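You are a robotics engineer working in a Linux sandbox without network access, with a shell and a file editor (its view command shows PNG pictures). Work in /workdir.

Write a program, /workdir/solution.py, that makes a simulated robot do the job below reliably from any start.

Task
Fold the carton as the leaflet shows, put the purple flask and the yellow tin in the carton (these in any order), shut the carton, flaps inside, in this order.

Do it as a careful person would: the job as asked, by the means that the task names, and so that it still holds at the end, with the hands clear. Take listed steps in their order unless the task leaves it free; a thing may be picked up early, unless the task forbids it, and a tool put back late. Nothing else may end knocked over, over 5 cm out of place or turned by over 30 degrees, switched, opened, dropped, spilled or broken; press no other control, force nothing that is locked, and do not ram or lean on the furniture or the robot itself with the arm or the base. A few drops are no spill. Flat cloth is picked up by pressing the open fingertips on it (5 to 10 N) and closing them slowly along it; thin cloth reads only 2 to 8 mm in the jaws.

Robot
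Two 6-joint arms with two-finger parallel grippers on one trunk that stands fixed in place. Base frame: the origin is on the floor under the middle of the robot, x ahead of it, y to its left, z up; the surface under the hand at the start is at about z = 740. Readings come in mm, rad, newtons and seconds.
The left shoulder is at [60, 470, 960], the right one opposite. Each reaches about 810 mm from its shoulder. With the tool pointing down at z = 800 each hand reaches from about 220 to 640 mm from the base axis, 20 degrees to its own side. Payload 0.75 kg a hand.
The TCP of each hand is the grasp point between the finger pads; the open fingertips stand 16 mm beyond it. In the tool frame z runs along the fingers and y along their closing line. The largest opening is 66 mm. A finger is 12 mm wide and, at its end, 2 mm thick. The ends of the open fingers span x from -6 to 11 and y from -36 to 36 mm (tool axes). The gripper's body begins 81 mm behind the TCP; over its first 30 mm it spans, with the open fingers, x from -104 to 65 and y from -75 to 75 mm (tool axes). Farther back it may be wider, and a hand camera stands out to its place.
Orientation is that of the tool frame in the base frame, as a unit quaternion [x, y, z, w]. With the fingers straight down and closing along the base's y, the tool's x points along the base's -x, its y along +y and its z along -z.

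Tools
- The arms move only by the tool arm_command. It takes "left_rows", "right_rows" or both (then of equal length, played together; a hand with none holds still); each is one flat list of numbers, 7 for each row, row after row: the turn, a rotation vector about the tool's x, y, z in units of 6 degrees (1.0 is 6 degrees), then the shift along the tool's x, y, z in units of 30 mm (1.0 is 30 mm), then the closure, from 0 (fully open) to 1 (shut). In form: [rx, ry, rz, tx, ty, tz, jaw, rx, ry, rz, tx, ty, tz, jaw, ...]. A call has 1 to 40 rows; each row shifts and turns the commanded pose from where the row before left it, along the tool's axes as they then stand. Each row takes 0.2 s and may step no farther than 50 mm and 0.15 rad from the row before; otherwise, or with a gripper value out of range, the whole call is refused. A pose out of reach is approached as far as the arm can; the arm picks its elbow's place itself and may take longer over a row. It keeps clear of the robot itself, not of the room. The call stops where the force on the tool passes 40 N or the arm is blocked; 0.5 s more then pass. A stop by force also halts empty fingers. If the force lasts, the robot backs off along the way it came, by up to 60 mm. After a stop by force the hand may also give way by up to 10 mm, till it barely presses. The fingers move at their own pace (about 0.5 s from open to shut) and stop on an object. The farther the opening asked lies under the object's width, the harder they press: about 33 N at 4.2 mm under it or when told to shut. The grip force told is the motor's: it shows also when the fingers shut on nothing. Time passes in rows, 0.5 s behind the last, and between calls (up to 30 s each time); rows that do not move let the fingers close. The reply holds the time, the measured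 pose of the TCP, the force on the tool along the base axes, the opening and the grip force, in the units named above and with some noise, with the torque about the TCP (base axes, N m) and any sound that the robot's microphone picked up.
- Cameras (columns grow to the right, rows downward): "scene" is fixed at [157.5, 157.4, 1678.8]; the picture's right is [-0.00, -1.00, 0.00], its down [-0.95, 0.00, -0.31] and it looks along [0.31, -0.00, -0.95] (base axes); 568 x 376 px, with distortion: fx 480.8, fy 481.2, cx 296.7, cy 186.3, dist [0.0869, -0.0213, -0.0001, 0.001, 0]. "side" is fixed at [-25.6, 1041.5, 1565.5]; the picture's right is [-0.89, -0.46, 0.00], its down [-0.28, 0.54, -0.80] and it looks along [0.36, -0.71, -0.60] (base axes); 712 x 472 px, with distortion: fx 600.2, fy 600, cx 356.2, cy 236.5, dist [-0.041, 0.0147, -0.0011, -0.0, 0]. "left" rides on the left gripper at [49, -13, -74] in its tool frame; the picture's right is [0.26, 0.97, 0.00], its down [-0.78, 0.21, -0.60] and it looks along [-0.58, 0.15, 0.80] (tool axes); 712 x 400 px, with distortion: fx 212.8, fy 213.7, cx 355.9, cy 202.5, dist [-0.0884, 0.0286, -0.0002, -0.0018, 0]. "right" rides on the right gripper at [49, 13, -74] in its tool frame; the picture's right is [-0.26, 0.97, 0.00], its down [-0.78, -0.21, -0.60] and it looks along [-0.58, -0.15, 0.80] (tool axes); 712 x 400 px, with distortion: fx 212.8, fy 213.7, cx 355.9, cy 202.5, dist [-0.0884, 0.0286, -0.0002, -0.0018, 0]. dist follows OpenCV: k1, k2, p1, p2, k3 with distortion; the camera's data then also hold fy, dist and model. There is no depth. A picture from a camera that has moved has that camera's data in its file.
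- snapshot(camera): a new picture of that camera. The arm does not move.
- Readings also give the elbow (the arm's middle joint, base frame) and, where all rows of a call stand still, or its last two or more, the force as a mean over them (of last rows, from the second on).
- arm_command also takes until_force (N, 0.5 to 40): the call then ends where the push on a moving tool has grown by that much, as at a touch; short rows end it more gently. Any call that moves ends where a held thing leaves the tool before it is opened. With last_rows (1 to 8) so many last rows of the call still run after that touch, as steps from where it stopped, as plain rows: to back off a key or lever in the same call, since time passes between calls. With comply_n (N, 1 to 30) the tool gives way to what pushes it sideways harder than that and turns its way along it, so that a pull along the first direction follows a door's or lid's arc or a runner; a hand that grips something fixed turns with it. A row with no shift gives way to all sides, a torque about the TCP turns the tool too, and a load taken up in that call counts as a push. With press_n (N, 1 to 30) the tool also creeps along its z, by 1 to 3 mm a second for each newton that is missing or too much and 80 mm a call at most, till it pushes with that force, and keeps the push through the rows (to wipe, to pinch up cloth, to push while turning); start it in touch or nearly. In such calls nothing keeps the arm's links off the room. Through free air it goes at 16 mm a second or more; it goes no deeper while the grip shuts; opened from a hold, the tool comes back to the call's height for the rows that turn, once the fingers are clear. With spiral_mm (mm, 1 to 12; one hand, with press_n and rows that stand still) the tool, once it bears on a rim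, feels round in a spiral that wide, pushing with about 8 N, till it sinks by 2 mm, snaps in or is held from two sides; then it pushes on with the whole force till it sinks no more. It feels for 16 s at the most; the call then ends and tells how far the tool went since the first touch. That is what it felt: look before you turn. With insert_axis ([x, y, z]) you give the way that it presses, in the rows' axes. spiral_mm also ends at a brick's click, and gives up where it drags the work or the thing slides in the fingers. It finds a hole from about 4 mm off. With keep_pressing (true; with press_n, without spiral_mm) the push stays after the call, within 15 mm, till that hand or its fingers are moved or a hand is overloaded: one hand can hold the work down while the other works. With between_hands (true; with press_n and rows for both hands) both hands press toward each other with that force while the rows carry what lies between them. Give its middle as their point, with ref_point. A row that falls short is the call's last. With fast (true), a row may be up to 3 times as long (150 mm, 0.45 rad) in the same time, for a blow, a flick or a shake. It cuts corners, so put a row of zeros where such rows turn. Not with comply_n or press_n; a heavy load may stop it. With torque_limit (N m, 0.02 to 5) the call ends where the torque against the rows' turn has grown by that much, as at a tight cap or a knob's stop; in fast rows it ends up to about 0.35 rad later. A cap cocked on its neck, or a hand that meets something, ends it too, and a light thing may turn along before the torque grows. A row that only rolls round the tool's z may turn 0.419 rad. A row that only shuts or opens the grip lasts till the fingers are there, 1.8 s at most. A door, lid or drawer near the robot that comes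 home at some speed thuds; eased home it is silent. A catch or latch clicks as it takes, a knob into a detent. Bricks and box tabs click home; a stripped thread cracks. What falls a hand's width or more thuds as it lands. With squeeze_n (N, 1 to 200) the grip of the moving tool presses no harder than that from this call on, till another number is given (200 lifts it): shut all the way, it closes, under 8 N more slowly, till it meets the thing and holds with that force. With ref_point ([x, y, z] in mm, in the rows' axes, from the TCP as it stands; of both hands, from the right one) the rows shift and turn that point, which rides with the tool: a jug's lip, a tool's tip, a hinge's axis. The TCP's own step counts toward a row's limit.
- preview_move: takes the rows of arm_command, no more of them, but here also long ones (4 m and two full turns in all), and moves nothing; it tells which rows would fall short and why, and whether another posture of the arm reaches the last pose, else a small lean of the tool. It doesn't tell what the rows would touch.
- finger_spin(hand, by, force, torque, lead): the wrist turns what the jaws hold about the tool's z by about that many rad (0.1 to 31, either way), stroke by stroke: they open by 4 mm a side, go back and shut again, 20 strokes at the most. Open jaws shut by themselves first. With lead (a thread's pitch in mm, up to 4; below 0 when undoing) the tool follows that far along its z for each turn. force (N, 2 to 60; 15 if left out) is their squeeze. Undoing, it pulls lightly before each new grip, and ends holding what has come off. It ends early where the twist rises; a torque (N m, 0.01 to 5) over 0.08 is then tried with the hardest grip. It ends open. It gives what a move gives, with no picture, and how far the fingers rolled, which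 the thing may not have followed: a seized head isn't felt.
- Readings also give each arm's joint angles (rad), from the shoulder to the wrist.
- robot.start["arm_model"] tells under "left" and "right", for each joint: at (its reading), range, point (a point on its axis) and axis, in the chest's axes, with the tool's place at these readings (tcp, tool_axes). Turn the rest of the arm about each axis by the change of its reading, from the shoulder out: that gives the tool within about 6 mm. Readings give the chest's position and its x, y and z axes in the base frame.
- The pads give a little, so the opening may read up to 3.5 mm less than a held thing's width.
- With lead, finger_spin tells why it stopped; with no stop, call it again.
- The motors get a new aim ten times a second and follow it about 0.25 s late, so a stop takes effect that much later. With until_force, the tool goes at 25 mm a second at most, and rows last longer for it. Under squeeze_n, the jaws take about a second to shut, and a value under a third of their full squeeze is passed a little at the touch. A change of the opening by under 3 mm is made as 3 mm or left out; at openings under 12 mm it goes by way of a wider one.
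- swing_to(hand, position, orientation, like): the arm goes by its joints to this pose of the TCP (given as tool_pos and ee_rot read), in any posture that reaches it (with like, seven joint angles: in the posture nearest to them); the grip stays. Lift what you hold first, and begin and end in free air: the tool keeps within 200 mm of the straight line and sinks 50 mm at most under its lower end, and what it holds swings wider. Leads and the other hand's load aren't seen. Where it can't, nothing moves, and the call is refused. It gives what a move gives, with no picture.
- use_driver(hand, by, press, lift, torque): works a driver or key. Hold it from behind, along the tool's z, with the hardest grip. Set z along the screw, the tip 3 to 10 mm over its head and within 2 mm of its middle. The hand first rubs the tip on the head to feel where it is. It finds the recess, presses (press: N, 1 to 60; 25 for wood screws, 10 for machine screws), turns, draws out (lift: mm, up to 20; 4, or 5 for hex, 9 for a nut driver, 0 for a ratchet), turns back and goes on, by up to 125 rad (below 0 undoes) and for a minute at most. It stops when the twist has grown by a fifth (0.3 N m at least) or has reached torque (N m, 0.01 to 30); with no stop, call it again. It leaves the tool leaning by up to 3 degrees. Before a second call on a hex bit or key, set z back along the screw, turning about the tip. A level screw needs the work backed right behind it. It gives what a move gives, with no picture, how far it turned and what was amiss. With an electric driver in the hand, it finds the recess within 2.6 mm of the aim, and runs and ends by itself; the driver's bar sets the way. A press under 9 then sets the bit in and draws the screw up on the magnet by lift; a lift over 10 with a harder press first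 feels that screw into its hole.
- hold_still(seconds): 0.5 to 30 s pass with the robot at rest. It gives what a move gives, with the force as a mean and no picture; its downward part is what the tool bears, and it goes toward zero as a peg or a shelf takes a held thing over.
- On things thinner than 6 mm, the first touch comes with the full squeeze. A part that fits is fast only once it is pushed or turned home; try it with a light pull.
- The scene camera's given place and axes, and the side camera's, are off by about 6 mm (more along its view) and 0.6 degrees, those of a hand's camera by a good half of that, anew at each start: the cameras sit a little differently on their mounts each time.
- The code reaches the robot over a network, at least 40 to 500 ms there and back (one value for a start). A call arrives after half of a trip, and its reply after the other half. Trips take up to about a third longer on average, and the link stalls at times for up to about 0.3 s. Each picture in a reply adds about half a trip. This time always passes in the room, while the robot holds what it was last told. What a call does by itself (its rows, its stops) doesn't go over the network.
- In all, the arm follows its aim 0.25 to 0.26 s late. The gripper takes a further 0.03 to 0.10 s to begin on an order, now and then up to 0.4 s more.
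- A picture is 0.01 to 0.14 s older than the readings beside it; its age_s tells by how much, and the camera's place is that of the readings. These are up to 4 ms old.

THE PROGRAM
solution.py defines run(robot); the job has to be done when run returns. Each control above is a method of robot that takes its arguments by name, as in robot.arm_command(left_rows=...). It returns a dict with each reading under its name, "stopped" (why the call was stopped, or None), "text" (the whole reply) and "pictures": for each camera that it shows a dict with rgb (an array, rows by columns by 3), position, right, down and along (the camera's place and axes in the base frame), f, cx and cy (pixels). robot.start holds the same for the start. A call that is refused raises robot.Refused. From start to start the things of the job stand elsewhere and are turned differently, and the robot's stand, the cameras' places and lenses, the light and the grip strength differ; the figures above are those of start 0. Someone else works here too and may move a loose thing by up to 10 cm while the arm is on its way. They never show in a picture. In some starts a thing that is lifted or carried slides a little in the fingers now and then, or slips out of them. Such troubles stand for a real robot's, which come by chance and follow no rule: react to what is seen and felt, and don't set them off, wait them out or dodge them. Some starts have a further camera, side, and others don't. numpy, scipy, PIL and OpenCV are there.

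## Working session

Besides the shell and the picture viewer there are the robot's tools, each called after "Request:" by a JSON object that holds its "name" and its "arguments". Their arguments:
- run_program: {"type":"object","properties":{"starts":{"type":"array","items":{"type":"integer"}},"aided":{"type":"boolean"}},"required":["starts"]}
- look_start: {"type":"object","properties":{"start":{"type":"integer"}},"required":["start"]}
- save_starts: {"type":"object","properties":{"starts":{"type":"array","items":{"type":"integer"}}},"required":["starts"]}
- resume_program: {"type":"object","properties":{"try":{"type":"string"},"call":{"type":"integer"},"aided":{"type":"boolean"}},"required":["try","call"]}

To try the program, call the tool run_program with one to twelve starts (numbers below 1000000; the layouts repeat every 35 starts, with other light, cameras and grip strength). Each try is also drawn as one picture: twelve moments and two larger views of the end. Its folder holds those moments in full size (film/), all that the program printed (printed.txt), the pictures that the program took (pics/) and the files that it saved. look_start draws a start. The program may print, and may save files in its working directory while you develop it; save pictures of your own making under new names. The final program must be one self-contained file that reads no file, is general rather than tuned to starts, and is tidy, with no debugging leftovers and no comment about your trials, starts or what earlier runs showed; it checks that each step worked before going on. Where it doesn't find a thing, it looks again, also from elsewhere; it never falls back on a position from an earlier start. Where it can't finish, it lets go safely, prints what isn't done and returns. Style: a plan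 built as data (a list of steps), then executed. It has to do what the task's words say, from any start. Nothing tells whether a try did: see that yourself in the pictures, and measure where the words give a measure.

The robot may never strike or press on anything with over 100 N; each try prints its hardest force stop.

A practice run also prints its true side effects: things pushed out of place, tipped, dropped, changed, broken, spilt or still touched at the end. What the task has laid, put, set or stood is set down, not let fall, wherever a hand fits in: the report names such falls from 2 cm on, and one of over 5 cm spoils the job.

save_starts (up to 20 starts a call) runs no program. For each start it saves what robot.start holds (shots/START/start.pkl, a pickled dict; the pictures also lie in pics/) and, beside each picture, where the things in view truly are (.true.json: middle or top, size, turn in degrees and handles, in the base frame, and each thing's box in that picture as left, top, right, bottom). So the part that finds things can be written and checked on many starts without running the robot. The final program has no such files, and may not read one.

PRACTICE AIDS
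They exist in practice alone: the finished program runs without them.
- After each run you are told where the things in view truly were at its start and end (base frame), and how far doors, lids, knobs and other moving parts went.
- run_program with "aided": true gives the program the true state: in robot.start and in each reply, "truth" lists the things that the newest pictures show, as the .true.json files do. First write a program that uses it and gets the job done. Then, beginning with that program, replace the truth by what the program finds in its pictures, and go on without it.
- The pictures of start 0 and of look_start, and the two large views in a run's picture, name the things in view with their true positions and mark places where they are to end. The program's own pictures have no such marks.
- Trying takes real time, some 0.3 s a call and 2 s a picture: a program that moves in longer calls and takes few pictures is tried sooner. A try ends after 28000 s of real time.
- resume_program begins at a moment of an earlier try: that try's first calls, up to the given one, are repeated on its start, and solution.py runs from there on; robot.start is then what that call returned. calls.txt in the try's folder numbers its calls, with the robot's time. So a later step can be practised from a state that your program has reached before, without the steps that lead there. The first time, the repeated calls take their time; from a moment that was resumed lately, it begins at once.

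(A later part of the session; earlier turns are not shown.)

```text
truly, parts that move: carton right front ear turns from 90 (shut) to 0 (open) degrees: 0 at the start, -20.9 to 151.1 on the way, 89.5 at the end; carton inner wall turns from 90 (shut) to 0 (open) degrees: 0 at the start, -1 to 109.3 on the way, 95.1 at the end; carton wall top turns from 90 (shut) to 0 (open) degrees: 0 at the start, -0.1 to 114.9 on the way, 84.2 at the end; carton back wall turns from 90 (shut) to 0 (open) degrees: -0 at the start, -0.4 to 90.7 on the way, 86.7 at the end; carton lid turns from 90 (shut) to 0 (open) degrees: 0 at the start, -0.6 to 93.2 on the way, 93.2 at the end; carton left back ear turns from 90 (shut) to 0 (open) degrees: 0 at the start, -17.5 to 158.7 on the way, 89.2 at the end; carton left lid wing turns from 90 (shut) to 0 (open) degrees: 0 at the start, 0 to 165.4 on the way, 96.6 at the end; carton right back ear turns from 90 (shut) to 0 (open) degrees: 0 at the start, -20.9 to 151.9 on the way, 89.3 at the end
Trouble with "make room for folding": the yellow tin has been moved
Trouble with "raise the front wall and roll it over the ears": a move was cut short: stopped in row 12 (right hand): the force on the tool passed its limit at 40 N (the readings are from after the stop); the commanded pose is now the measured one
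ok to 21
END carton=351,-25,741,-3,0 pflask=384,-18,756,-1,0 ytin=323,0,756,78,0 ffear=90 inner=95 top=84 back=87 lid=93 nbear=89 nwing=97 fbear=89 fwing=100 nside=89 flap=86 fside=89 front=89 nfear=90

start 6: the program ran to its end; ended at 1251 s after 414 calls; force stops 0; side effects: none; picture: runs/069_start6/film.png
truly, at the start (base frame, mm): carton middle [324.0, -52.0, 741.0], turned -14.0 degrees; purple flask middle [554.0, -144.0, 753.0], turned -160.0 degrees; carton inside top [324.0, -50.0, 743.0], turned -14.0 degrees; yellow tin middle [520.0, 12.0, 753.0], turned -157.0 degrees; carton right front ear middle [399.0, -167.0, 741.0], turned to 0.0 degrees (shut 90.0, open 0.0); carton wall top middle [296.0, -164.0, 741.0], turned to 0.0 degrees (shut 90.0, open 0.0); carton front wall middle [301.0, -142.0, 741.0], turned to -0.0 degrees (shut 90.0, open 0.0); carton inner wall middle [291.0, -186.0, 741.0], turned to 0.0 degrees (shut 90.0, open 0.0); carton right side middle [421.0, -76.0, 741.0], turned to 0.0 degrees (shut 90.0, open 0.0); battery cell middle [401.0, -322.0, 752.0], turned -90.0 degrees; carton lid middle [367.0, 124.0, 741.0], turned to 0.0 degrees (shut 90.0, open 0.0); carton back wall middle [346.0, 39.0, 741.0], turned to -0.0 degrees (shut 90.0, open 0.0); carton left lid wing middle [279.0, 148.0, 741.0], turned to 0.0 degrees (shut 90.0, open 0.0); large gear middle [275.0, -315.0, 752.0], turned 90.0 degrees; carton left back ear middle [248.0, 62.0, 741.0], turned to 0.0 degrees (shut 90.0, open 0.0); carton right lid wing middle [456.0, 105.0, 741.0], turned to 0.0 degrees (shut 90.0, open 0.0)
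truly, at the end (base frame, mm): carton middle [364.0, -33.0, 741.0], turned 2.0 degrees; purple flask middle [393.0, -49.0, 756.0], turned -172.0 degrees; carton inside top [364.0, -31.0, 743.0], turned 2.0 degrees; yellow tin middle [332.0, -4.0, 756.0], turned 157.0 degrees; brass pinion middle [275.0, -460.0, 750.0], turned 90.0 degrees; orange roller middle [372.0, -390.0, 755.0], turned -180.0 degrees; blue gear middle [275.0, -395.0, 750.0], turned 90.0 degrees; orange roller middle [426.0, -390.0, 755.0], turned 0.0 degrees; turntable base middle [439.0, -545.0, 764.0], turned -90.0 degrees; speed knob middle [275.0, -625.0, 750.0], turned 90.0 degrees; battery cell middle [401.0, -322.0, 752.0], turned -90.0 degrees; orange roller middle [484.0, -390.0, 755.0], turned -180.0 degrees; large gear middle [275.0, -315.0, 752.0], turned 90.0 degrees; parts board middle [455.0, -350.0, 743.0], turned -90.0 degrees; purple t-shirt middle [434.0, 659.0, 758.0], its own corners (two of the hem, then the upper outer ends) [[217.0, 774.0, 742.0], [267.0, 477.0, 742.0], [532.0, 414.0, 743.0], [549.0, 803.0, 748.0]], the middle of its top edge [601.0, 667.0, 747.0], 34% lying open; orange roller middle [540.0, -390.0, 755.0], turned -180.0 degrees
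truly, parts that move: carton right front ear turns from 90 (shut) to 0 (open) degrees: 0 at the start, -21.5 to 150.1 on the way, 89.5 at the end; carton wall top turns from 90 (shut) to 0 (open) degrees: 0 at the start, -0.3 to 116.9 on the way, 81.8 at the end; carton front wall turns from 90 (shut) to 0 (open) degrees: -0 at the start, -0.2 to 91.1 on the way, 89.3 at the end; carton inner wall turns from 90 (shut) to 0 (open) degrees: 0 at the start, -1 to 110.1 on the way, 97 at the end; carton right side turns from 90 (shut) to 0 (open) degrees: 0 at the start, 0 to 143.7 on the way, 88.9 at the end; carton lid turns from 90 (shut) to 0 (open) degrees: 0 at the start, -0.6 to 93.3 on the way, 93.3 at the end; carton back wall turns from 90 (shut) to 0 (open) degrees: -0 at the start, -0.5 to 90.7 on the way, 86.7 at the end; carton left lid wing turns from 90 (shut) to 0 (open) degrees: 0 at the start, 0 to 167.9 on the way, 97.9 at the end
Trouble with "fold the lid's wings": the edge of the near wing does not come up
Trouble with "fold the lid's wings": the edge of the near wing does not come up
ok to 21
END carton=364,-33,741,2,0 pflask=393,-49,756,-172,0 ytin=332,-4,756,157,0 ffear=90 top=82 front=89 inner=97 fside=89 lid=93 back=87 nwing=98 nbear=89 fwing=100 fbear=89 flap=86 nside=89 nfear=90

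start 7: the program ran to its end; ended at 1085 s after 359 calls; force stops 0; side effects: none; picture: runs/069_start7/film.png
truly, at the start (base frame, mm): carton middle [346.0, 3.0, 741.0], turned 18.0 degrees; purple flask middle [525.0, -210.0, 753.0], turned 163.0 degrees; carton inside top [346.0, 5.0, 743.0], turned 18.0 degrees; yellow tin middle [518.0, -86.0, 753.0], turned 51.0 degrees; battery cell middle [460.0, -372.0, 752.0], turned -90.0 degrees; battery cell middle [350.0, -372.0, 752.0], turned -90.0 degrees; carton back wall middle [318.0, 92.0, 741.0], turned to -0.0 degrees (shut 90.0, open 0.0); parts board middle [405.0, -400.0, 743.0], turned -90.0 degrees; carton right back ear middle [414.0, 122.0, 741.0], turned to 0.0 degrees (shut 90.0, open 0.0); carton right side middle [442.0, 34.0, 741.0], turned to 0.0 degrees (shut 90.0, open 0.0); orange roller middle [434.0, -440.0, 755.0], turned 180.0 degrees; orange roller middle [376.0, -440.0, 755.0], turned 0.0 degrees; carton lid middle [291.0, 176.0, 741.0], turned to 0.0 degrees (shut 90.0, open 0.0); carton left back ear middle [223.0, 61.0, 741.0], turned to 0.0 degrees (shut 90.0, open 0.0); orange roller middle [490.0, -440.0, 755.0], turned 180.0 degrees; carton left side middle [250.0, -28.0, 741.0], turned to 0.0 degrees (shut 90.0, open 0.0)
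truly, at the end (base frame, mm): carton middle [363.0, -41.0, 742.0], turned 8.0 degrees; purple flask middle [525.0, -210.0, 753.0], turned 163.0 degrees; carton inside top [363.0, -39.0, 743.0], turned 8.0 degrees; yellow tin middle [536.0, -94.0, 753.0], turned 51.0 degrees; orange roller middle [322.0, -440.0, 755.0], turned 180.0 degrees; orange roller middle [376.0, -440.0, 755.0], turned 0.0 degrees; orange roller middle [434.0, -440.0, 755.0], turned 180.0 degrees; battery cell middle [350.0, -372.0, 752.0], turned -90.0 degrees; parts board middle [405.0, -400.0, 743.0], turned -90.0 degrees; blue gear middle [225.0, -445.0, 750.0], turned 90.0 degrees; brass pinion middle [225.0, -510.0, 750.0], turned 90.0 degrees; turntable base middle [389.0, -595.0, 764.0], turned -90.0 degrees; purple t-shirt middle [384.0, 609.0, 758.0], its own corners (two of the hem, then the upper outer ends) [[167.0, 723.0, 742.0], [217.0, 427.0, 742.0], [482.0, 364.0, 743.0], [499.0, 753.0, 748.0]], the middle of its top edge [551.0, 617.0, 747.0], 34% lying open; orange roller middle [490.0, -440.0, 755.0], turned 180.0 degrees; battery cell middle [460.0, -372.0, 752.0], turned -90.0 degrees; large gear middle [225.0, -365.0, 752.0], turned 90.0 degrees
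truly, parts that move: carton back wall turns from 90 (shut) to 0 (open) degrees: -0 at the start, -0.4 to 0.6 on the way, -0 at the end; carton right back ear turns from 90 (shut) to 0 (open) degrees: 0 at the start, -18.2 to 155.8 on the way, 88.6 at the end; carton right side turns from 90 (shut) to 0 (open) degrees: 0 at the start, 0 to 142.5 on the way, 88.3 at the end; carton lid turns from 90 (shut) to 0 (open) degrees: 0 at the start, -0.2 to 0.2 on the way, 0 at the end; carton left back ear turns from 90 (shut) to 0 (open) degrees: 0 at the start, -15.2 to 151.8 on the way, 89.7 at the end; carton left side turns from 90 (shut) to 0 (open) degrees: 0 at the start, 0 to 141.5 on the way, 88.3 at the end; carton right lid wing turns from 90 (shut) to 0 (open) degrees: 0 at the start, 0 to 171.3 on the way, 100.3 at the end; carton left lid wing turns from 90 (shut) to 0 (open) degrees: 0 at the start, 0 to 2.6 on the way, 0.5 at the end
Trouble with "fold the lid's wings": the edge of the far wing does not come up
Trouble with "fold the lid's wings": the edge of the near wing does not come up
Trouble with "fold the lid's wings": the edge of the near wing does not come up
Trouble with "fold the lid's wings": a move went out of reach
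FAILED 15 fold the lid's wings
END carton=363,-41,742,8,0 pflask=525,-210,753,163,0 ytin=536,-94,753,51,0 fbear=89 fside=88 nbear=90 nside=88 fwing=100 front=89 ffear=90 top=82 inner=97 nfear=90

start 8: the program ran to its end; ended at 1224 s after 354 calls; force stops 0; side effects: none; picture: runs/069_start8/film.png
truly, at the start (base frame, mm): carton middle [405.0, 112.0, 741.0], turned 20.0 degrees; purple flask middle [593.0, 190.0, 753.0], turned 150.0 degrees; carton inside top [404.0, 114.0, 743.0], turned 20.0 degrees; yellow tin middle [600.0, -30.0, 753.0], turned 39.0 degrees; carton right lid wing middle [426.0, 316.0, 741.0], turned to 0.0 degrees (shut 90.0, open 0.0); carton lid middle [341.0, 282.0, 741.0], turned to -0.0 degrees (shut 90.0, open 0.0); carton back wall middle [372.0, 199.0, 741.0], turned to -0.0 degrees (shut 90.0, open 0.0); carton right back ear middle [466.0, 234.0, 741.0], turned to 0.0 degrees (shut 90.0, open 0.0); carton lid flap middle [312.0, 360.0, 741.0], turned to 0.0 degrees (shut 90.0, open 0.0); turntable platter middle [490.0, -680.0, 756.0], turned 90.0 degrees; carton left lid wing middle [255.0, 252.0, 741.0], turned to 0.0 degrees (shut 90.0, open 0.0); carton left back ear middle [278.0, 164.0, 741.0], turned to 0.0 degrees (shut 90.0, open 0.0); carton right side middle [499.0, 147.0, 741.0], turned to 0.0 degrees (shut 90.0, open 0.0); speed knob middle [325.0, -525.0, 750.0], turned 90.0 degrees; carton left side middle [310.0, 77.0, 741.0], turned to 0.0 degrees (shut 90.0, open 0.0); carton front wall middle [437.0, 25.0, 741.0], turned to -0.0 degrees (shut 90.0, open 0.0)
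truly, at the end (base frame, mm): carton middle [375.0, -26.0, 741.0], turned 4.0 degrees; purple flask middle [392.0, -24.0, 756.0], turned -14.0 degrees; carton inside top [374.0, -24.0, 743.0], turned 4.0 degrees; yellow tin middle [328.0, -2.0, 756.0], turned 99.0 degrees; speed knob middle [325.0, -525.0, 750.0], turned 90.0 degrees; brass pinion middle [325.0, -360.0, 750.0], turned 90.0 degrees; turntable base middle [489.0, -445.0, 764.0], turned -90.0 degrees; blue gear middle [325.0, -295.0, 750.0], turned 90.0 degrees; orange roller middle [422.0, -290.0, 755.0], turned 180.0 degrees; orange roller middle [476.0, -290.0, 755.0], turned 0.0 degrees; large gear middle [325.0, -215.0, 752.0], turned 90.0 degrees; turntable platter middle [490.0, -680.0, 756.0], turned 90.0 degrees; orange roller middle [534.0, -290.0, 755.0], turned 180.0 degrees; battery cell middle [450.0, -222.0, 752.0], turned -90.0 degrees; parts board middle [505.0, -250.0, 743.0], turned -90.0 degrees; orange roller middle [590.0, -290.0, 755.0], turned 180.0 degrees
truly, parts that move: carton right lid wing turns from 90 (shut) to 0 (open) degrees: 0 at the start, 0 to 172 on the way, 100.9 at the end; carton lid turns from 90 (shut) to 0 (open) degrees: -0 at the start, -0.5 to 93.3 on the way, 93.3 at the end; carton back wall turns from 90 (shut) to 0 (open) degrees: -0 at the start, -0.5 to 90.7 on the way, 86.7 at the end; carton right back ear turns from 90 (shut) to 0 (open) degrees: 0 at the start, -15.3 to 152.1 on the way, 89.3 at the end; carton lid flap turns from 90 (shut) to 0 (open) degrees: 0 at the start, 0 to 95.7 on the way, 85.8 at the end; carton left lid wing turns from 90 (shut) to 0 (open) degrees: 0 at the start, 0 to 170.1 on the way, 98.5 at the end; carton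 left back ear turns from 90 (shut) to 0 (open) degrees: 0 at the start, -13.9 to 144.3 on the way, 89.2 at the end; carton right side turns from 90 (shut) to 0 (open) degrees: 0 at the start, 0 to 141.5 on the way, 88.9 at the end
Trouble with "put the purple flask in the carton": the purple flask does not lie on the floor of the carton
ok to 21
END carton=375,-26,741,4,0 pflask=392,-24,756,-14,0 ytin=328,-2,756,99,0 fwing=101 lid=93 back=87 fbear=89 flap=86 nwing=98 nbear=89 fside=89 nside=89 front=89 ffear=90 top=85 inner=94 nfear=90

start 9: the program ran to its end; ended at 1058 s after 326 calls; force stops 0; side effects: none; picture: runs/069_start9/film.png
truly, at the start (base frame, mm): carton middle [447.0, 53.0, 741.0], turned -3.0 degrees; purple flask middle [513.0, -157.0, 753.0], turned 30.0 degrees; carton inside top [447.0, 55.0, 743.0], turned -3.0 degrees; yellow tin middle [638.0, 87.0, 753.0], turned -114.0 degrees; purple t-shirt middle [484.0, 659.0, 758.0], its own corners (two of the hem, then the upper outer ends) [[267.0, 773.0, 742.0], [317.0, 477.0, 742.0], [582.0, 414.0, 743.0], [599.0, 803.0, 748.0]], the middle of its top edge [651.0, 667.0, 747.0], 34% lying open; large gear middle [325.0, -315.0, 752.0], turned 90.0 degrees; carton left front ear middle [342.0, -35.0, 741.0], turned to 0.0 degrees (shut 90.0, open 0.0); carton inner wall middle [439.0, -84.0, 741.0], turned to 0.0 degrees (shut 90.0, open 0.0); carton wall top middle [440.0, -62.0, 741.0], turned to 0.0 degrees (shut 90.0, open 0.0); carton front wall middle [442.0, -40.0, 741.0], turned to -0.0 degrees (shut 90.0, open 0.0); battery cell middle [450.0, -322.0, 752.0], turned -90.0 degrees; blue gear middle [325.0, -395.0, 750.0], turned 90.0 degrees; orange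 roller middle [422.0, -390.0, 755.0], turned 180.0 degrees; carton left side middle [347.0, 59.0, 741.0], turned to 0.0 degrees (shut 90.0, open 0.0); carton right front ear middle [542.0, -47.0, 741.0], turned to 0.0 degrees (shut 90.0, open 0.0); orange roller middle [476.0, -390.0, 755.0], turned 0.0 degrees
truly, at the end (base frame, mm): carton middle [368.0, -30.0, 741.0], turned -1.0 degrees; purple flask middle [402.0, -22.0, 756.0], turned -1.0 degrees; carton inside top [368.0, -28.0, 743.0], turned -1.0 degrees; yellow tin middle [342.0, 2.0, 756.0], turned -162.0 degrees; brass pinion middle [325.0, -460.0, 750.0], turned 90.0 degrees; blue gear middle [325.0, -395.0, 750.0], turned 90.0 degrees; orange roller middle [422.0, -390.0, 755.0], turned 180.0 degrees; orange roller middle [476.0, -390.0, 755.0], turned 0.0 degrees; speed knob middle [325.0, -625.0, 750.0], turned 90.0 degrees; large gear middle [325.0, -315.0, 752.0], turned 90.0 degrees; turntable base middle [489.0, -545.0, 764.0], turned -90.0 degrees; battery cell middle [450.0, -322.0, 752.0], turned -90.0 degrees; orange roller middle [534.0, -390.0, 755.0], turned 180.0 degrees; parts board middle [505.0, -350.0, 743.0], turned -90.0 degrees; purple t-shirt middle [484.0, 659.0, 758.0], its own corners (two of the hem, then the upper outer ends) [[267.0, 773.0, 742.0], [317.0, 477.0, 742.0], [582.0, 414.0, 743.0], [599.0, 803.0, 748.0]], the middle of its top edge [651.0, 667.0, 747.0], 34% lying open; orange roller middle [590.0, -390.0, 755.0], turned 180.0 degrees
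truly, parts that move: carton left front ear turns from 90 (shut) to 0 (open) degrees: 0 at the start, -16.6 to 151.2 on the way, 89.5 at the end; carton inner wall turns from 90 (shut) to 0 (open) degrees: 0 at the start, -1.2 to 108 on the way, 97.6 at the end; carton wall top turns from 90 (shut) to 0 (open) degrees: 0 at the start, -0.1 to 109 on the way, 81.2 at the end; carton front wall turns from 90 (shut) to 0 (open) degrees: -0 at the start, -0.1 to 91.3 on the way, 89.3 at the end; carton left side turns from 90 (shut) to 0 (open) degrees: 0 at the start, 0 to 141.9 on the way, 88.9 at the end; carton right front ear turns from 90 (shut) to 0 (open) degrees: 0 at the start, -11.4 to 148 on the way, 89.5 at the end; carton lid flap turns from 90 (shut) to 0 (open) degrees: 0 at the start, 0 to 95.7 on the way, 85.9 at the end; carton back wall turns from 90 (shut) to 0 (open) degrees: -0 at the start, -0.4 to 90.7 on the way, 86.7 at the end
ok to 21
END carton=368,-30,741,-1,0 pflask=402,-22,756,-1,0 ytin=342,2,756,-162,0 nfear=90 inner=98 top=81 front=89 nside=89 ffear=90 flap=86 back=87 lid=93 nbear=89 nwing=95 fbear=89 fwing=100 fside=89

start 10: the program ran to its end; ended at 1190 s after 373 calls; force stops 0; side effects: none; picture: runs/069_start10/film.png
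truly, at the start (base frame, mm): carton middle [379.0, 123.0, 741.0], turned -10.0 degrees; purple flask middle [568.0, 166.0, 753.0], turned -98.0 degrees; carton inside top [379.0, 125.0, 743.0], turned -10.0 degrees; yellow tin middle [562.0, -40.0, 753.0], turned -119.0 degrees; carton lid middle [411.0, 301.0, 741.0], turned to 0.0 degrees (shut 90.0, open 0.0); carton back wall middle [395.0, 215.0, 741.0], turned to -0.0 degrees (shut 90.0, open 0.0); carton left lid wing middle [322.0, 320.0, 741.0], turned to 0.0 degrees (shut 90.0, open 0.0); carton left back ear middle [296.0, 232.0, 741.0], turned to 0.0 degrees (shut 90.0, open 0.0); carton right lid wing middle [501.0, 288.0, 741.0], turned to 0.0 degrees (shut 90.0, open 0.0); carton right back ear middle [494.0, 196.0, 741.0], turned to 0.0 degrees (shut 90.0, open 0.0); carton lid flap middle [426.0, 384.0, 741.0], turned to 0.0 degrees (shut 90.0, open 0.0); carton inner wall middle [354.0, -12.0, 741.0], turned to 0.0 degrees (shut 90.0, open 0.0); carton wall top middle [358.0, 9.0, 741.0], turned to 0.0 degrees (shut 90.0, open 0.0); carton front wall middle [362.0, 31.0, 741.0], turned to -0.0 degrees (shut 90.0, open 0.0); carton left side middle [280.0, 141.0, 741.0], turned to 0.0 degrees (shut 90.0, open 0.0); carton right front ear middle [461.0, 13.0, 741.0], turned to 0.0 degrees (shut 90.0, open 0.0)
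truly, at the end (base frame, mm): carton middle [361.0, -36.0, 741.0], turned -2.0 degrees; purple flask middle [384.0, -45.0, 756.0], turned 178.0 degrees; carton inside top [361.0, -34.0, 743.0], turned -2.0 degrees; yellow tin middle [315.0, -5.0, 756.0], turned -80.0 degrees; speed knob middle [275.0, -525.0, 750.0], turned 90.0 degrees; turntable base middle [439.0, -445.0, 764.0], turned -90.0 degrees; brass pinion middle [275.0, -360.0, 750.0], turned 90.0 degrees; orange roller middle [372.0, -290.0, 755.0], turned -180.0 degrees; blue gear middle [275.0, -295.0, 750.0], turned 90.0 degrees; orange roller middle [426.0, -290.0, 755.0], turned 0.0 degrees; turntable platter middle [440.0, -680.0, 756.0], turned 90.0 degrees; orange roller middle [484.0, -290.0, 755.0], turned -180.0 degrees; battery cell middle [400.0, -222.0, 752.0], turned -90.0 degrees; parts board middle [455.0, -250.0, 743.0], turned -90.0 degrees; orange roller middle [540.0, -290.0, 755.0], turned -180.0 degrees; large gear middle [275.0, -215.0, 752.0], turned 90.0 degrees
truly, parts that move: carton lid turns from 90 (shut) to 0 (open) degrees: 0 at the start, -0.2 to 92.9 on the way, 92.9 at the end; carton back wall turns from 90 (shut) to 0 (open) degrees: -0 at the start, -0.5 to 90.7 on the way, 86.7 at the end; carton left lid wing turns from 90 (shut) to 0 (open) degrees: 0 at the start, 0 to 163.1 on the way, 93.1 at the end; carton left back ear turns from 90 (shut) to 0 (open) degrees: 0 at the start, -26.8 to 134 on the way, 89.2 at the end; carton right lid wing turns from 90 (shut) to 0 (open) degrees: 0 at the start, 0 to 172 on the way, 100.5 at the end; carton right back ear turns from 90 (shut) to 0 (open) degrees: 0 at the start, -17.6 to 154.2 on the way, 89.3 at the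 end; carton lid flap turns from 90 (shut) to 0 (open) degrees: 0 at the start, 0 to 113 on the way, 85.7 at the end; carton inner wall turns from 90 (shut) to 0 (open) degrees: 0 at the start, -0.9 to 109 on the way, 97 at the end
Trouble with "fold the lid's wings": the edge of the near wing does not come up
ok to 21
END carton=361,-36,741,-2,0 pflask=384,-45,756,178,0 ytin=315,-5,756,-80,0 lid=93 back=87 nwing=93 nbear=89 fwing=100 fbear=89 flap=86 inner=97 top=82 front=89 nside=89 ffear=90 fside=89 nfear=90

start 11: the program ran to its end; ended at 1103 s after 354 calls; force stops 1, the hardest at 40 N; side effects: none; picture: runs/069_start11/film.png
truly, at the start (base frame, mm): carton middle [330.0, -158.0, 741.0], turned 28.0 degrees; purple flask middle [542.0, 40.0, 753.0], turned -119.0 degrees; carton inside top [329.0, -156.0, 743.0], turned 28.0 degrees; yellow tin middle [566.0, -143.0, 753.0], turned -143.0 degrees; carton inner wall middle [395.0, -279.0, 741.0], turned to 0.0 degrees (shut 90.0, open 0.0); carton wall top middle [385.0, -259.0, 741.0], turned to -0.0 degrees (shut 90.0, open 0.0); carton front wall middle [374.0, -240.0, 741.0], turned to -0.0 degrees (shut 90.0, open 0.0); carton right front ear middle [463.0, -192.0, 741.0], turned to -0.0 degrees (shut 90.0, open 0.0); battery cell middle [400.0, -422.0, 752.0], turned -90.0 degrees; carton right lid wing middle [322.0, 47.0, 741.0], turned to 0.0 degrees (shut 90.0, open 0.0); carton lid middle [243.0, 2.0, 741.0], turned to -0.0 degrees (shut 90.0, open 0.0); carton left front ear middle [286.0, -288.0, 741.0], turned to 0.0 degrees (shut 90.0, open 0.0); carton lid flap middle [203.0, 75.0, 741.0], turned to 0.0 degrees (shut 90.0, open 0.0); battery cell middle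 [510.0, -422.0, 752.0], turned -90.0 degrees; parts board middle [455.0, -450.0, 743.0], turned -90.0 degrees; carton right back ear middle [374.0, -28.0, 741.0], turned to 0.0 degrees (shut 90.0, open 0.0)
truly, at the end (base frame, mm): carton middle [356.0, -35.0, 741.0], turned 1.0 degrees; purple flask middle [384.0, -43.0, 756.0], turned 179.0 degrees; carton inside top [356.0, -33.0, 743.0], turned 1.0 degrees; yellow tin middle [312.0, -11.0, 756.0], turned -114.0 degrees; orange roller middle [372.0, -490.0, 755.0], turned 180.0 degrees; blue gear middle [275.0, -495.0, 750.0], turned 90.0 degrees; battery cell middle [400.0, -422.0, 752.0], turned -90.0 degrees; large gear middle [275.0, -415.0, 752.0], turned 90.0 degrees; orange roller middle [426.0, -490.0, 755.0], turned 0.0 degrees; brass pinion middle [275.0, -560.0, 750.0], turned 90.0 degrees; purple t-shirt middle [434.0, 559.0, 758.0], its own corners (two of the hem, then the upper outer ends) [[217.0, 673.0, 742.0], [267.0, 377.0, 742.0], [532.0, 314.0, 743.0], [549.0, 703.0, 748.0]], the middle of its top edge [601.0, 567.0, 747.0], 34% lying open; parts board middle [455.0, -450.0, 743.0], turned -90.0 degrees; orange roller middle [484.0, -490.0, 755.0], turned 180.0 degrees; battery cell middle [510.0, -422.0, 752.0], turned -90.0 degrees; turntable base middle [439.0, -645.0, 764.0], turned -90.0 degrees; orange roller middle [540.0, -490.0, 755.0], turned 180.0 degrees
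truly, parts that move: carton inner wall turns from 90 (shut) to 0 (open) degrees: 0 at the start, -1.3 to 111 on the way, 98.7 at the end; carton wall top turns from 90 (shut) to 0 (open) degrees: -0 at the start, -0.1 to 104.1 on the way, 80.1 at the end; carton front wall turns from 90 (shut) to 0 (open) degrees: -0 at the start, -0.1 to 90.9 on the way, 89.3 at the end; carton right front ear turns from 90 (shut) to 0 (open) degrees: -0 at the start, -19 to 145.3 on the way, 89.5 at the end; carton right lid wing turns from 90 (shut) to 0 (open) degrees: 0 at the start, 0 to 172 on the way, 100.4 at the end; carton lid turns from 90 (shut) to 0 (open) degrees: -0 at the start, -0.4 to 93.2 on the way, 93.2 at the end; carton left front ear turns from 90 (shut) to 0 (open) degrees: 0 at the start, -20.2 to 150.6 on the way, 89.5 at the end; carton lid flap turns from 90 (shut) to 0 (open) degrees: 0 at the start, 0 to 99.5 on the way, 85.9 at the end
Trouble with "bend the inner wall": a move was cut short: stopped in row 3 (right hand): the force on the tool passed its limit at 40 N (the readings are from after the stop); the commanded pose is now the measured one
Trouble with "slide the carton to where its lid is in reach": the left camera does not show the carton
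Trouble with "slide the carton to where its lid is in reach": the left camera does not show the carton
ok to 21
END carton=356,-35,741,1,0 pflask=384,-43,756,179,0 ytin=312,-11,756,-114,0 inner=99 top=80 front=89 ffear=90 fwing=100 lid=93 nfear=90 flap=86 fbear=89 back=87 nbear=89 fside=89 nwing=95 nside=89

start 12: the program ran to its end; ended at 1265 s after 387 calls; force stops 0; side effects: none; picture: runs/069_start12/film.png
truly, at the start (base frame, mm): carton middle [345.0, -22.0, 741.0], turned 12.0 degrees; purple flask middle [536.0, 108.0, 753.0], turned -16.0 degrees; carton inside top [344.0, -20.0, 743.0], turned 12.0 degrees; yellow tin middle [539.0, -113.0, 753.0], turned 116.0 degrees; turntable platter middle [440.0, -730.0, 756.0], turned 90.0 degrees; speed knob middle [275.0, -575.0, 750.0], turned 90.0 degrees; carton lid middle [306.0, 155.0, 741.0], turned to 0.0 degrees (shut 90.0, open 0.0); carton back wall middle [325.0, 69.0, 741.0], turned to -0.0 degrees (shut 90.0, open 0.0); carton right lid wing middle [394.0, 177.0, 741.0], turned to 0.0 degrees (shut 90.0, open 0.0); snow screen middle [322.0, -955.0, 751.0], turned -90.0 degrees; carton lid flap middle [288.0, 237.0, 741.0], turned to 0.0 degrees (shut 90.0, open 0.0); carton left lid wing middle [216.0, 138.0, 741.0], turned to 0.0 degrees (shut 90.0, open 0.0); carton right back ear middle [423.0, 90.0, 741.0], turned to 0.0 degrees (shut 90.0, open 0.0); carton left back ear middle [227.0, 47.0, 741.0], turned to 0.0 degrees (shut 90.0, open 0.0); turntable base middle [439.0, -495.0, 764.0], turned -90.0 degrees; carton right side middle [443.0, 0.0, 741.0], turned to 0.0 degrees (shut 90.0, open 0.0)
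truly, at the end (base frame, mm): carton middle [399.0, -165.0, 741.0], turned 1.0 degrees; purple flask middle [435.0, -154.0, 756.0], turned -21.0 degrees; carton inside top [399.0, -164.0, 743.0], turned 1.0 degrees; yellow tin middle [362.0, -129.0, 756.0], turned 132.0 degrees; brass pinion middle [275.0, -410.0, 750.0], turned 90.0 degrees; orange roller middle [370.0, -362.0, 755.0], turned 179.0 degrees; speed knob middle [275.0, -575.0, 750.0], turned 90.0 degrees; turntable base middle [439.0, -495.0, 764.0], turned -90.0 degrees; orange roller middle [425.0, -363.0, 755.0], turned -1.0 degrees; blue gear middle [275.0, -345.0, 750.0], turned 90.0 degrees; orange roller middle [482.0, -363.0, 755.0], turned 180.0 degrees; battery cell middle [399.0, -295.0, 752.0], turned -90.0 degrees; parts board middle [454.0, -324.0, 743.0], turned -90.0 degrees; large gear middle [275.0, -265.0, 752.0], turned 90.0 degrees; carton wall top middle [401.0, -236.0, 780.0], turned to 83.1 degrees (shut 90.0, open 0.0); carton left front ear middle [342.0, -237.0, 761.0], turned to 89.5 degrees (shut 90.0, open 0.0)
truly, parts that move: carton lid turns from 90 (shut) to 0 (open) degrees: 0 at the start, -0.6 to 93.2 on the way, 66.3 at the end; carton back wall turns from 90 (shut) to 0 (open) degrees: -0 at the start, -0.4 to 90.7 on the way, 52.6 at the end; carton right lid wing turns from 90 (shut) to 0 (open) degrees: 0 at the start, 0 to 172 on the way, 102.3 at the end; carton lid flap turns from 90 (shut) to 0 (open) degrees: 0 at the start, -79.8 to 89 on the way, -42 at the end; carton left lid wing turns from 90 (shut) to 0 (open) degrees: 0 at the start, 0 to 163.5 on the way, 91.6 at the end; carton right back ear turns from 90 (shut) to 0 (open) degrees: 0 at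 the start, -17.9 to 155 on the way, 90.2 at the end; carton left back ear turns from 90 (shut) to 0 (open) degrees: 0 at the start, -14.2 to 157.8 on the way, 92.4 at the end; carton right side turns from 90 (shut) to 0 (open) degrees: 0 at the start, 0 to 142.4 on the way, 92 at the end
Trouble with "shut the carton, flaps inside": the right camera does not show the carton
Trouble with "shut the carton, flaps inside": the right camera does not show the carton
Trouble with "shut the carton, flaps inside": the lid rests at 0 degrees
Trouble with "shut the carton, flaps inside": the left hand cannot reach [ 403. -183.  824.]
FAILED 20 shut the carton, flaps inside
END carton=399,-165,741,1,0 pflask=435,-154,756,-21,0 ytin=362,-129,756,132,0 lid=66 back=53 fwing=102 flap=-42 nwing=92 fbear=90 nbear=92 fside=92 nside=90 front=89 ffear=90 top=83 inner=96 nfear=90

start 13: the program ran to its end; ended at 986 s after 323 calls; force stops 0; side effects: none; picture: runs/069_start13/film.png
truly, at the start (base frame, mm): carton middle [298.0, -48.0, 741.0], turned 6.0 degrees; purple flask middle [490.0, 155.0, 753.0], turned 147.0 degrees; carton inside top [298.0, -46.0, 743.0], turned 6.0 degrees; yellow tin middle [498.0, -147.0, 753.0], turned -19.0 degrees; carton inner wall middle [312.0, -185.0, 741.0], turned to 0.0 degrees (shut 90.0, open 0.0); carton wall top middle [310.0, -163.0, 741.0], turned to 0.0 degrees (shut 90.0, open 0.0); carton front wall middle [307.0, -141.0, 741.0], turned to -0.0 degrees (shut 90.0, open 0.0); carton right front ear middle [407.0, -132.0, 741.0], turned to 0.0 degrees (shut 90.0, open 0.0); carton back wall middle [289.0, 45.0, 741.0], turned to -0.0 degrees (shut 90.0, open 0.0); carton lid middle [280.0, 132.0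, 741.0], turned to 0.0 degrees (shut 90.0, open 0.0); battery cell middle [351.0, -372.0, 752.0], turned -90.0 degrees; carton left back ear middle [189.0, 34.0, 741.0], turned to 0.0 degrees (shut 90.0, open 0.0); carton right back ear middle [388.0, 54.0, 741.0], turned to 0.0 degrees (shut 90.0, open 0.0); carton left lid wing middle [189.0, 126.0, 741.0], turned to 0.0 degrees (shut 90.0, open 0.0); carton right lid wing middle [370.0, 144.0, 741.0], turned to 0.0 degrees (shut 90.0, open 0.0); carton left front ear middle [208.0, -152.0, 741.0], turned to 0.0 degrees (shut 90.0, open 0.0)
truly, at the end (base frame, mm): carton middle [356.0, -40.0, 742.0], turned 9.0 degrees; purple flask middle [540.0, 156.0, 753.0], turned 179.0 degrees; carton inside top [355.0, -38.0, 743.0], turned 9.0 degrees; yellow tin middle [529.0, -230.0, 753.0], turned -19.0 degrees; orange roller middle [322.0, -440.0, 755.0], turned -180.0 degrees; orange roller middle [376.0, -440.0, 755.0], turned 0.0 degrees; battery cell middle [351.0, -372.0, 752.0], turned -90.0 degrees; orange roller middle [434.0, -440.0, 755.0], turned -180.0 degrees; brass pinion middle [225.0, -510.0, 750.0], turned 90.0 degrees; blue gear middle [225.0, -445.0, 750.0], turned 90.0 degrees; parts board middle [405.0, -400.0, 743.0], turned -90.0 degrees; turntable base middle [389.0, -595.0, 764.0], turned -90.0 degrees; large gear middle [225.0, -365.0, 752.0], turned 90.0 degrees; orange roller middle [490.0, -440.0, 755.0], turned -180.0 degrees; purple t-shirt middle [384.0, 609.0, 758.0], its own corners (two of the hem, then the upper outer ends) [[167.0, 724.0, 742.0], [217.0, 427.0, 742.0], [482.0, 364.0, 743.0], [499.0, 753.0, 748.0]], the middle of its top edge [551.0, 617.0, 747.0], 34% lying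 open; battery cell middle [461.0, -372.0, 752.0], turned -90.0 degrees
truly, parts that move: carton inner wall turns from 90 (shut) to 0 (open) degrees: 0 at the start, 0 to 108.4 on the way, 98.1 at the end; carton wall top turns from 90 (shut) to 0 (open) degrees: 0 at the start, -0.1 to 106.1 on the way, 80.7 at the end; carton front wall turns from 90 (shut) to 0 (open) degrees: -0 at the start, -0.2 to 90.6 on the way, 89.3 at the end; carton right front ear turns from 90 (shut) to 0 (open) degrees: 0 at the start, -19.2 to 144.6 on the way, 89.5 at the end; carton back wall turns from 90 (shut) to 0 (open) degrees: -0 at the start, -0.5 to 0.2 on the way, -0.1 at the end; carton lid turns from 90 (shut) to 0 (open) degrees: 0 at the start, -0.2 to 0.2 on the way, 0.1 at the end; carton left back ear turns from 90 (shut) to 0 (open) degrees: 0 at the start, -13.2 to 152.5 on the way, 88.2 at the end; carton right back ear turns from 90 (shut) to 0 (open) degrees: 0 at the start, -19.1 to 155.5 on the way, 90.6 at the end
Trouble with "fold the lid's wings": the edge of the far wing does not come up
Trouble with "fold the lid's wings": the edge of the far wing does not come up
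Trouble with "fold the lid's wings": a move went out of reach
Trouble with "fold the lid's wings": a move went out of reach
FAILED 15 fold the lid's wings
END carton=356,-40,742,9,0 pflask=540,156,753,179,0 ytin=529,-230,753,-19,0 inner=98 top=81 front=89 ffear=90 nbear=88 fbear=91 fwing=101 nfear=90 fside=88 nside=88

start 14: the program ran to its end; ended at 1039 s after 331 calls; force stops 0; side effects: none; picture: runs/069_start14/film.png
truly, at the start (base frame, mm): carton middle [372.0, 118.0, 741.0], turned 24.0 degrees; purple flask middle [557.0, 236.0, 753.0], turned 168.0 degrees; carton inside top [371.0, 119.0, 743.0], turned 24.0 degrees; yellow tin middle [585.0, 15.0, 753.0], turned 10.0 degrees; turntable platter middle [440.0, -680.0, 756.0], turned 90.0 degrees; speed knob middle [275.0, -525.0, 750.0], turned 90.0 degrees; turntable base middle [439.0, -445.0, 764.0], turned -90.0 degrees; carton back wall middle [334.0, 203.0, 741.0], turned to -0.0 degrees (shut 90.0, open 0.0); carton lid middle [299.0, 283.0, 741.0], turned to 0.0 degrees (shut 90.0, open 0.0); carton right back ear middle [426.0, 243.0, 741.0], turned to 0.0 degrees (shut 90.0, open 0.0); carton right lid wing middle [381.0, 322.0, 741.0], turned to 0.0 degrees (shut 90.0, open 0.0); carton left back ear middle [243.0, 162.0, 741.0], turned to 0.0 degrees (shut 90.0, open 0.0); carton right side middle [464.0, 158.0, 741.0], turned to 0.0 degrees (shut 90.0, open 0.0); carton left lid wing middle [214.0, 249.0, 741.0], turned to 0.0 degrees (shut 90.0, open 0.0); carton lid flap middle [265.0, 360.0, 741.0], turned to 0.0 degrees (shut 90.0, open 0.0); snow screen middle [322.0, -905.0, 751.0], turned -90.0 degrees
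truly, at the end (base frame, mm): carton middle [360.0, -18.0, 742.0], turned 3.0 degrees; purple flask middle [557.0, 236.0, 753.0], turned 168.0 degrees; carton inside top [360.0, -17.0, 743.0], turned 3.0 degrees; yellow tin middle [585.0, 15.0, 753.0], turned 10.0 degrees; speed knob middle [275.0, -525.0, 750.0], turned 90.0 degrees; turntable base middle [439.0, -445.0, 764.0], turned -90.0 degrees; brass pinion middle [275.0, -360.0, 750.0], turned 90.0 degrees; orange roller middle [372.0, -290.0, 755.0], turned 180.0 degrees; blue gear middle [275.0, -295.0, 750.0], turned 90.0 degrees; orange roller middle [426.0, -290.0, 755.0], turned 0.0 degrees; turntable platter middle [440.0, -680.0, 756.0], turned 90.0 degrees; orange roller middle [484.0, -290.0, 755.0], turned 180.0 degrees; carton lid flap middle [344.0, 246.0, 742.0], turned to 0.2 degrees (shut 90.0, open 0.0); battery cell middle [400.0, -222.0, 752.0], turned -90.0 degrees; parts board middle [455.0, -250.0, 743.0], turned -90.0 degrees; large gear middle [275.0, -215.0, 752.0], turned 90.0 degrees
truly, parts that move: carton back wall turns from 90 (shut) to 0 (open) degrees: -0 at the start, -0.6 to 0.3 on the way, -0 at the end; carton lid turns from 90 (shut) to 0 (open) degrees: 0 at the start, -0.1 to 0.2 on the way, 0 at the end; carton right back ear turns from 90 (shut) to 0 (open) degrees: 0 at the start, -19.1 to 153.5 on the way, 89 at the end; carton right lid wing turns from 90 (shut) to 0 (open) degrees: 0 at the start, 0 to 172 on the way, 100.3 at the end; carton left back ear turns from 90 (shut) to 0 (open) degrees: 0 at the start, -15.9 to 157.8 on the way, 88.1 at the end; carton right side turns from 90 (shut) to 0 (open) degrees: 0 at the start, 0 to 142.8 on the way, 88.4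 at the end; carton left lid wing turns from 90 (shut) to 0 (open) degrees: 0 at the start, 0 to 2.8 on the way, 0.7 at the end; carton lid flap turns from 90 (shut) to 0 (open) degrees: 0 at the start, 0 to 0.2 on the way, 0.2 at the end
Trouble with "slide the blank to where its far side is in reach": the carton does not slide to its place
Trouble with "fold the lid's wings": the edge of the near wing does not come up
Trouble with "fold the lid's wings": the right camera does not show the carton
Trouble with "fold the lid's wings": the near wing rests at 40 degrees
Trouble with "fold the lid's wings": the near wing rests at 42 degrees
FAILED 15 fold the lid's wings
END carton=360,-18,742,3,0 pflask=557,236,753,168,0 ytin=585,15,753,10,0 fbear=89 fwing=100 nbear=88 fside=88 nside=88 front=89 ffear=90 top=84 inner=95 nfear=90
```

```bash
cd /workdir; cp -r src src_069; for s in 7 13; do echo == $s; W=150 dev/S 069_start$s/../069_start$s 15 16 2>/dev/null | head -50; done; ls runs | grep 069
```

```text
== 7
215 695s STEP 15 fold the lid's wings
216 701s   r(-1 130 51) e(-1 0 1) F(1 1 -0) o30.0/30   
217 701s   look right (361.9 -42.5 1.1) err(-1.1 -3.5 -0.9) 98/1 tw(-0.2 -0.4 -1.2)
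218 710s   l(114 195 26) e(1 -0 1) F(0 -1 -2) o65.6/66 r(-1 130 2) e(-1 -0 -0) F(-0 -1 -18) o30.0/30   
219 710s   look left (362.6 -40.5 1.3) err(-0.4 -1.5 -0.7) 84/0 tw(-1.0 -0.0 -0.4)
220 714s   l(106 197 -1) e(-1 2 -1) F(-3 -1 -17) o64.8/63   
221 716s   l(105 197 -1) e(-2 2 -1) F(-2 -2 -19) o61.3/60   
222 717s   l(104 198 -1) e(-2 3 -1) F(-3 -1 -17) o57.8/56   
223 719s   l(104 198 -1) e(-2 3 -1) F(0 -3 -21) o57.2/53   
224 724s   l(46 198 2) e(-4 3 -1) F(-3 -2 -21) o48.3/47   
225 727s   l(112 195 20) e(0 -1 1) F(1 -1 -2) o65.9/66   
226 729s   l(114 194 25) e(1 -1 0) F(0 0 -1) o65.9/66   
227 729s   look left (362.6 -39.9 2.0) err(-0.4 -0.9 -0.0) 81/0 tw(-0.8 0.1 -0.3)
228 734s   l(106 197 -1) e(-1 2 -1) F(-4 0 -15) o65.1/63   
229 735s   l(105 197 -1) e(-2 2 -1) F(-3 -1 -17) o61.0/60  carton=363,-39,742,3,0 
230 736s   l(104 198 -1) e(-2 3 -1) F(-1 -3 -20) o58.6/56   
231 738s   l(104 198 -1) e(-2 3 -1) F(-0 -3 -20) o56.2/53   
232 743s   l(48 198 2) e(-3 3 -1) F(-2 -2 -23) o44.0/46   
233 746s   l(111 194 19) e(-0 -1 1) F(0 0 -0) o65.9/66   
234 748s   l(113 194 26) e(0 -1 1) F(-1 1 1) o65.9/66   
235 748s   look left (362.6 -39.6 2.7) err(-0.4 -0.6 -0.3) 82/1 tw(-0.9 0.2 -0.5)
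236 752s   l(106 196 -1) e(-1 1 -1) F(-3 -0 -17) o65.1/63   
237 754s   l(106 196 -1) e(-1 1 -1) F(-3 -0 -17) o61.8/60   
238 755s   l(105 197 -1) e(-2 2 -1) F(-2 -1 -18) o58.6/56   
239 757s   l(105 197 -1) e(-2 2 -1) F(-1 -2 -20) o56.7/53   
240 762s   l(48 197 2) e(-2 2 -1) F(-4 -1 -19) o44.3/47   
241 765s   l(112 195 19) e(0 0 1) F(1 -1 -2) o65.6/66   
242 767s   l(113 194 25) e(1 -1 0) F(-0 0 -0) o65.6/66   
243 767s   look left (362.8 -39.3 3.3) err(-1.2 -0.3 -0.7) 82/0 tw(-1.0 0.2 -0.3)
243 767s   >> Trouble with "fold the lid's wings": the edge of the far wing does not come up
246 772s   l(115 193 26) e(-0 -0 1) F(0 -1 -1) o65.6/66 r(-2 127 3) e(0 0 1) F(0 0 0) o40.8/40   
249 783s   look scene (363.0 -42.3 3.2) err(-1.0 -4.3 -0.8) 493/0 tw(0.0 0.0 0.0)
249 783s   spot scene carton (363.0 -42.3 3.2) err(-1.0 -4.3 -0.8)
250 787s   l(0 192 136) e(0 2 1) F(1 -2 -3) o65.6/66   
251 787s   look left (363.2 -42.5 3.4) err(-0.8 -4.5 -0.6) 218/0 tw(-0.0 -0.2 0.3)
251 787s   measure far wing 4.5 true 0
251 787s   measure near wing 1.5 true 0
252 796s   r(-2 129 48) e(-2 -1 -2) F(3 5 -1) o30.0/30   
253 796s   look right (362.5 -42.2 3.4) err(-1.5 -4.2 -0.6) 98/1 tw(-0.2 -0.5 -1.1)
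254 805s   l(111 195 25) e(-1 0 -0) F(-0 1 1) o65.6/66 r(-0 129 3) e(-0 -1 -0) F(-2 -2 -18) o29.7/30   
255 805s   look left (362.9 -40.6 3.4) err(-0.1 -1.6 -0.6) 83/0 tw(-0.6 -0.2 0.1)
256 809s   l(106 198 -0) e(-1 3 -0) F(-4 -0 -16) o64.8/63   
257 811s   l(104 198 -1) e(-2 3 -1) F(-2 -2 -19) o61.6/60   
258 812s   l(104 198 -1) e(-2 3 -1) F(-3 -1 -17) o57.8/56   
259 813s   l(104 198 -0) e(-2 3 -0) F(-1 -2 -20) o57.5/53   
260 819s   l(45 198 2) e(-4 3 -0) F(-2 -3 -23) o48.9/48  carton=363,-39,742,5,0 fwing=4 
261 822s   l(110 198 19) e(-1 3 0) F(3 -3 -2) o65.9/66   
262 824s   l(113 195 26) e(1 -0 1) F(-1 0 -0) o65.9/66   
263 824s   look left (362.5 -40.2 4.2) err(-0.5 -0.2 -0.8) 84/0 tw(-0.7 0.1 -0.0)
264 828s   l(106 197 -1) e(-1 2 -1) F(-4 0 -15) o64.8/63   
== 13
210 666s STEP 15 fold the lid's wings
211 672s   r(-1 129 48) e(-1 -1 -2) F(-1 -1 3) o29.9/30   
212 672s   look right (357.9 -35.1 0.2) err(1.9 3.9 0.2) 100/1 tw(-0.2 -0.8 -1.8)
213 681s   l(111 194 25) e(-2 -1 -0) F(-0 1 2) o66.0/66 r(-0 129 3) e(-0 -1 0) F(-1 -1 -19) o29.9/30  carton=355,-41,742,0,0 
214 681s   look left (357.9 -36.5 0.3) err(2.9 4.5 0.3) 85/0 tw(-0.5 0.8 -1.8)
215 685s   l(105 197 -1) e(-2 2 -1) F(-5 0 -15) o64.2/63   
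216 687s   l(104 198 -1) e(-3 3 -1) F(-4 -0 -15) o60.8/60   
217 688s   l(103 198 -1) e(-4 3 -1) F(-3 -1 -17) o57.2/56   
218 690s   l(103 198 -0) e(-4 3 -0) F(0 -3 -20) o56.7/53   
219 695s   l(46 198 2) e(-4 3 -0) F(-2 -3 -23) o47.8/47   
220 698s   l(110 195 18) e(-2 -0 -0) F(-1 1 1) o65.5/66   
221 700s   l(113 195 24) e(0 0 -1) F(-1 1 2) o65.5/66   
222 700s   look left (357.5 -36.7 1.3) err(2.5 4.3 0.3) 86/0 tw(-0.6 0.6 -1.8)
223 704s   l(106 196 -1) e(-1 1 -1) F(-5 0 -16) o64.2/63   
224 706s   l(105 197 -1) e(-1 2 -1) F(-4 0 -16) o60.8/60   
225 707s   l(105 197 -1) e(-1 2 -1) F(-4 0 -16) o58.2/56   
226 708s   l(105 197 -0) e(-1 2 -0) F(-1 -2 -19) o58.0/53  fwing=2 
227 714s   l(46 197 2) e(-3 2 -1) F(-4 -1 -21) o47.8/48   
228 716s   l(109 196 17) e(-3 1 -2) F(3 -2 -2) o66.0/66   
229 718s   l(113 195 24) e(1 0 -1) F(-1 0 1) o66.0/66   
230 718s   look left (357.5 -36.9 1.9) err(2.5 4.1 0.9) 85/0 tw(-0.7 0.5 -1.8)
231 723s   l(106 196 -1) e(-0 1 -1) F(-6 2 -14) o64.2/63  carton=355,-41,742,2,0 
232 724s   l(106 197 -1) e(-1 2 -1) F(-5 1 -15) o61.1/60   
233 726s   l(105 197 -0) e(-1 2 -0) F(-6 1 -14) o58.0/56   
234 727s   l(105 197 0) e(-1 2 0) F(-2 -1 -18) o58.0/53   
235 732s   l(47 198 2) e(-2 3 -1) F(-5 -1 -19) o48.4/48   
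236 735s   l(109 195 17) e(-3 -0 -2) F(0 1 1) o65.8/66   
237 737s   l(113 195 24) e(1 0 -1) F(-2 1 3) o65.8/66   
238 737s   look left (357.6 -36.8 2.4) err(1.6 4.2 0.4) 85/0 tw(-0.7 0.5 -1.9)
238 737s   >> Trouble with "fold the lid's wings": the edge of the far wing does not come up
241 741s   l(115 194 25) e(0 -0 1) F(1 -1 -2) o65.8/66 r(0 131 3) e(-0 1 0) F(-0 -0 0) o40.0/40   
244 752s   look scene (357.0 -37.8 2.4) err(2.0 3.2 0.4) 384/1 tw(0.0 0.0 0.0)
244 752s   spot scene carton (357.0 -37.8 2.4) err(2.0 3.2 0.4)
245 756s   l(0 190 134) e(0 -0 -1) F(-2 3 4) o65.8/66   
246 756s   look left (357.5 -39.9 2.5) err(2.5 1.1 0.5) 233/0 tw(0.3 0.3 0.4)
246 756s   measure far wing 0.0 true 0
246 756s   measure near wing 3.0 true 0
247 765s   r(-1 131 50) e(-1 1 0) F(-1 -4 2) o29.9/30   
248 765s   look right (356.6 -37.2 2.6) err(1.6 3.8 0.6) 102/0 tw(-0.3 -1.0 -1.7)
249 774s   l(111 194 23) e(-1 -1 -2) F(-2 2 4) o65.8/66 r(0 129 3) e(0 -1 0) F(-1 -1 -19) o29.6/30   
250 774s   look left (356.7 -37.5 2.8) err(2.7 3.5 0.8) 84/0 tw(-0.8 0.6 -2.0)
251 778s   l(105 197 -1) e(-1 2 -1) F(-6 1 -14) o64.2/63   
252 780s   l(104 198 -1) e(-3 3 -1) F(-2 -1 -18) o60.8/60   
253 781s   l(104 198 -1) e(-3 3 -1) F(-2 -2 -18) o57.2/56   
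254 782s   l(103 198 -0) e(-3 3 -0) F(-0 -3 -20) o57.2/53   
255 788s   l(46 199 2) e(-4 4 -1) F(-3 -2 -21) o47.6/47   
256 790s   l(110 195 19) e(-1 -0 1) F(2 -1 -2) o66.0/66   
257 792s   l(114 195 24) e(1 -0 -1) F(-1 1 1) o66.0/66   
258 792s   look left (356.5 -37.4 3.7) err(1.5 3.6 0.7) 86/0 tw(-0.8 0.4 -1.7)
259 797s   l(106 196 -1) e(-1 1 -1) F(-4 -0 -17) o64.2/63   
069_start1
069_start10
069_start11
069_start12
069_start13
069_start14
069_start2
069_start5
069_start6
069_start7
069_start8
069_start9
```

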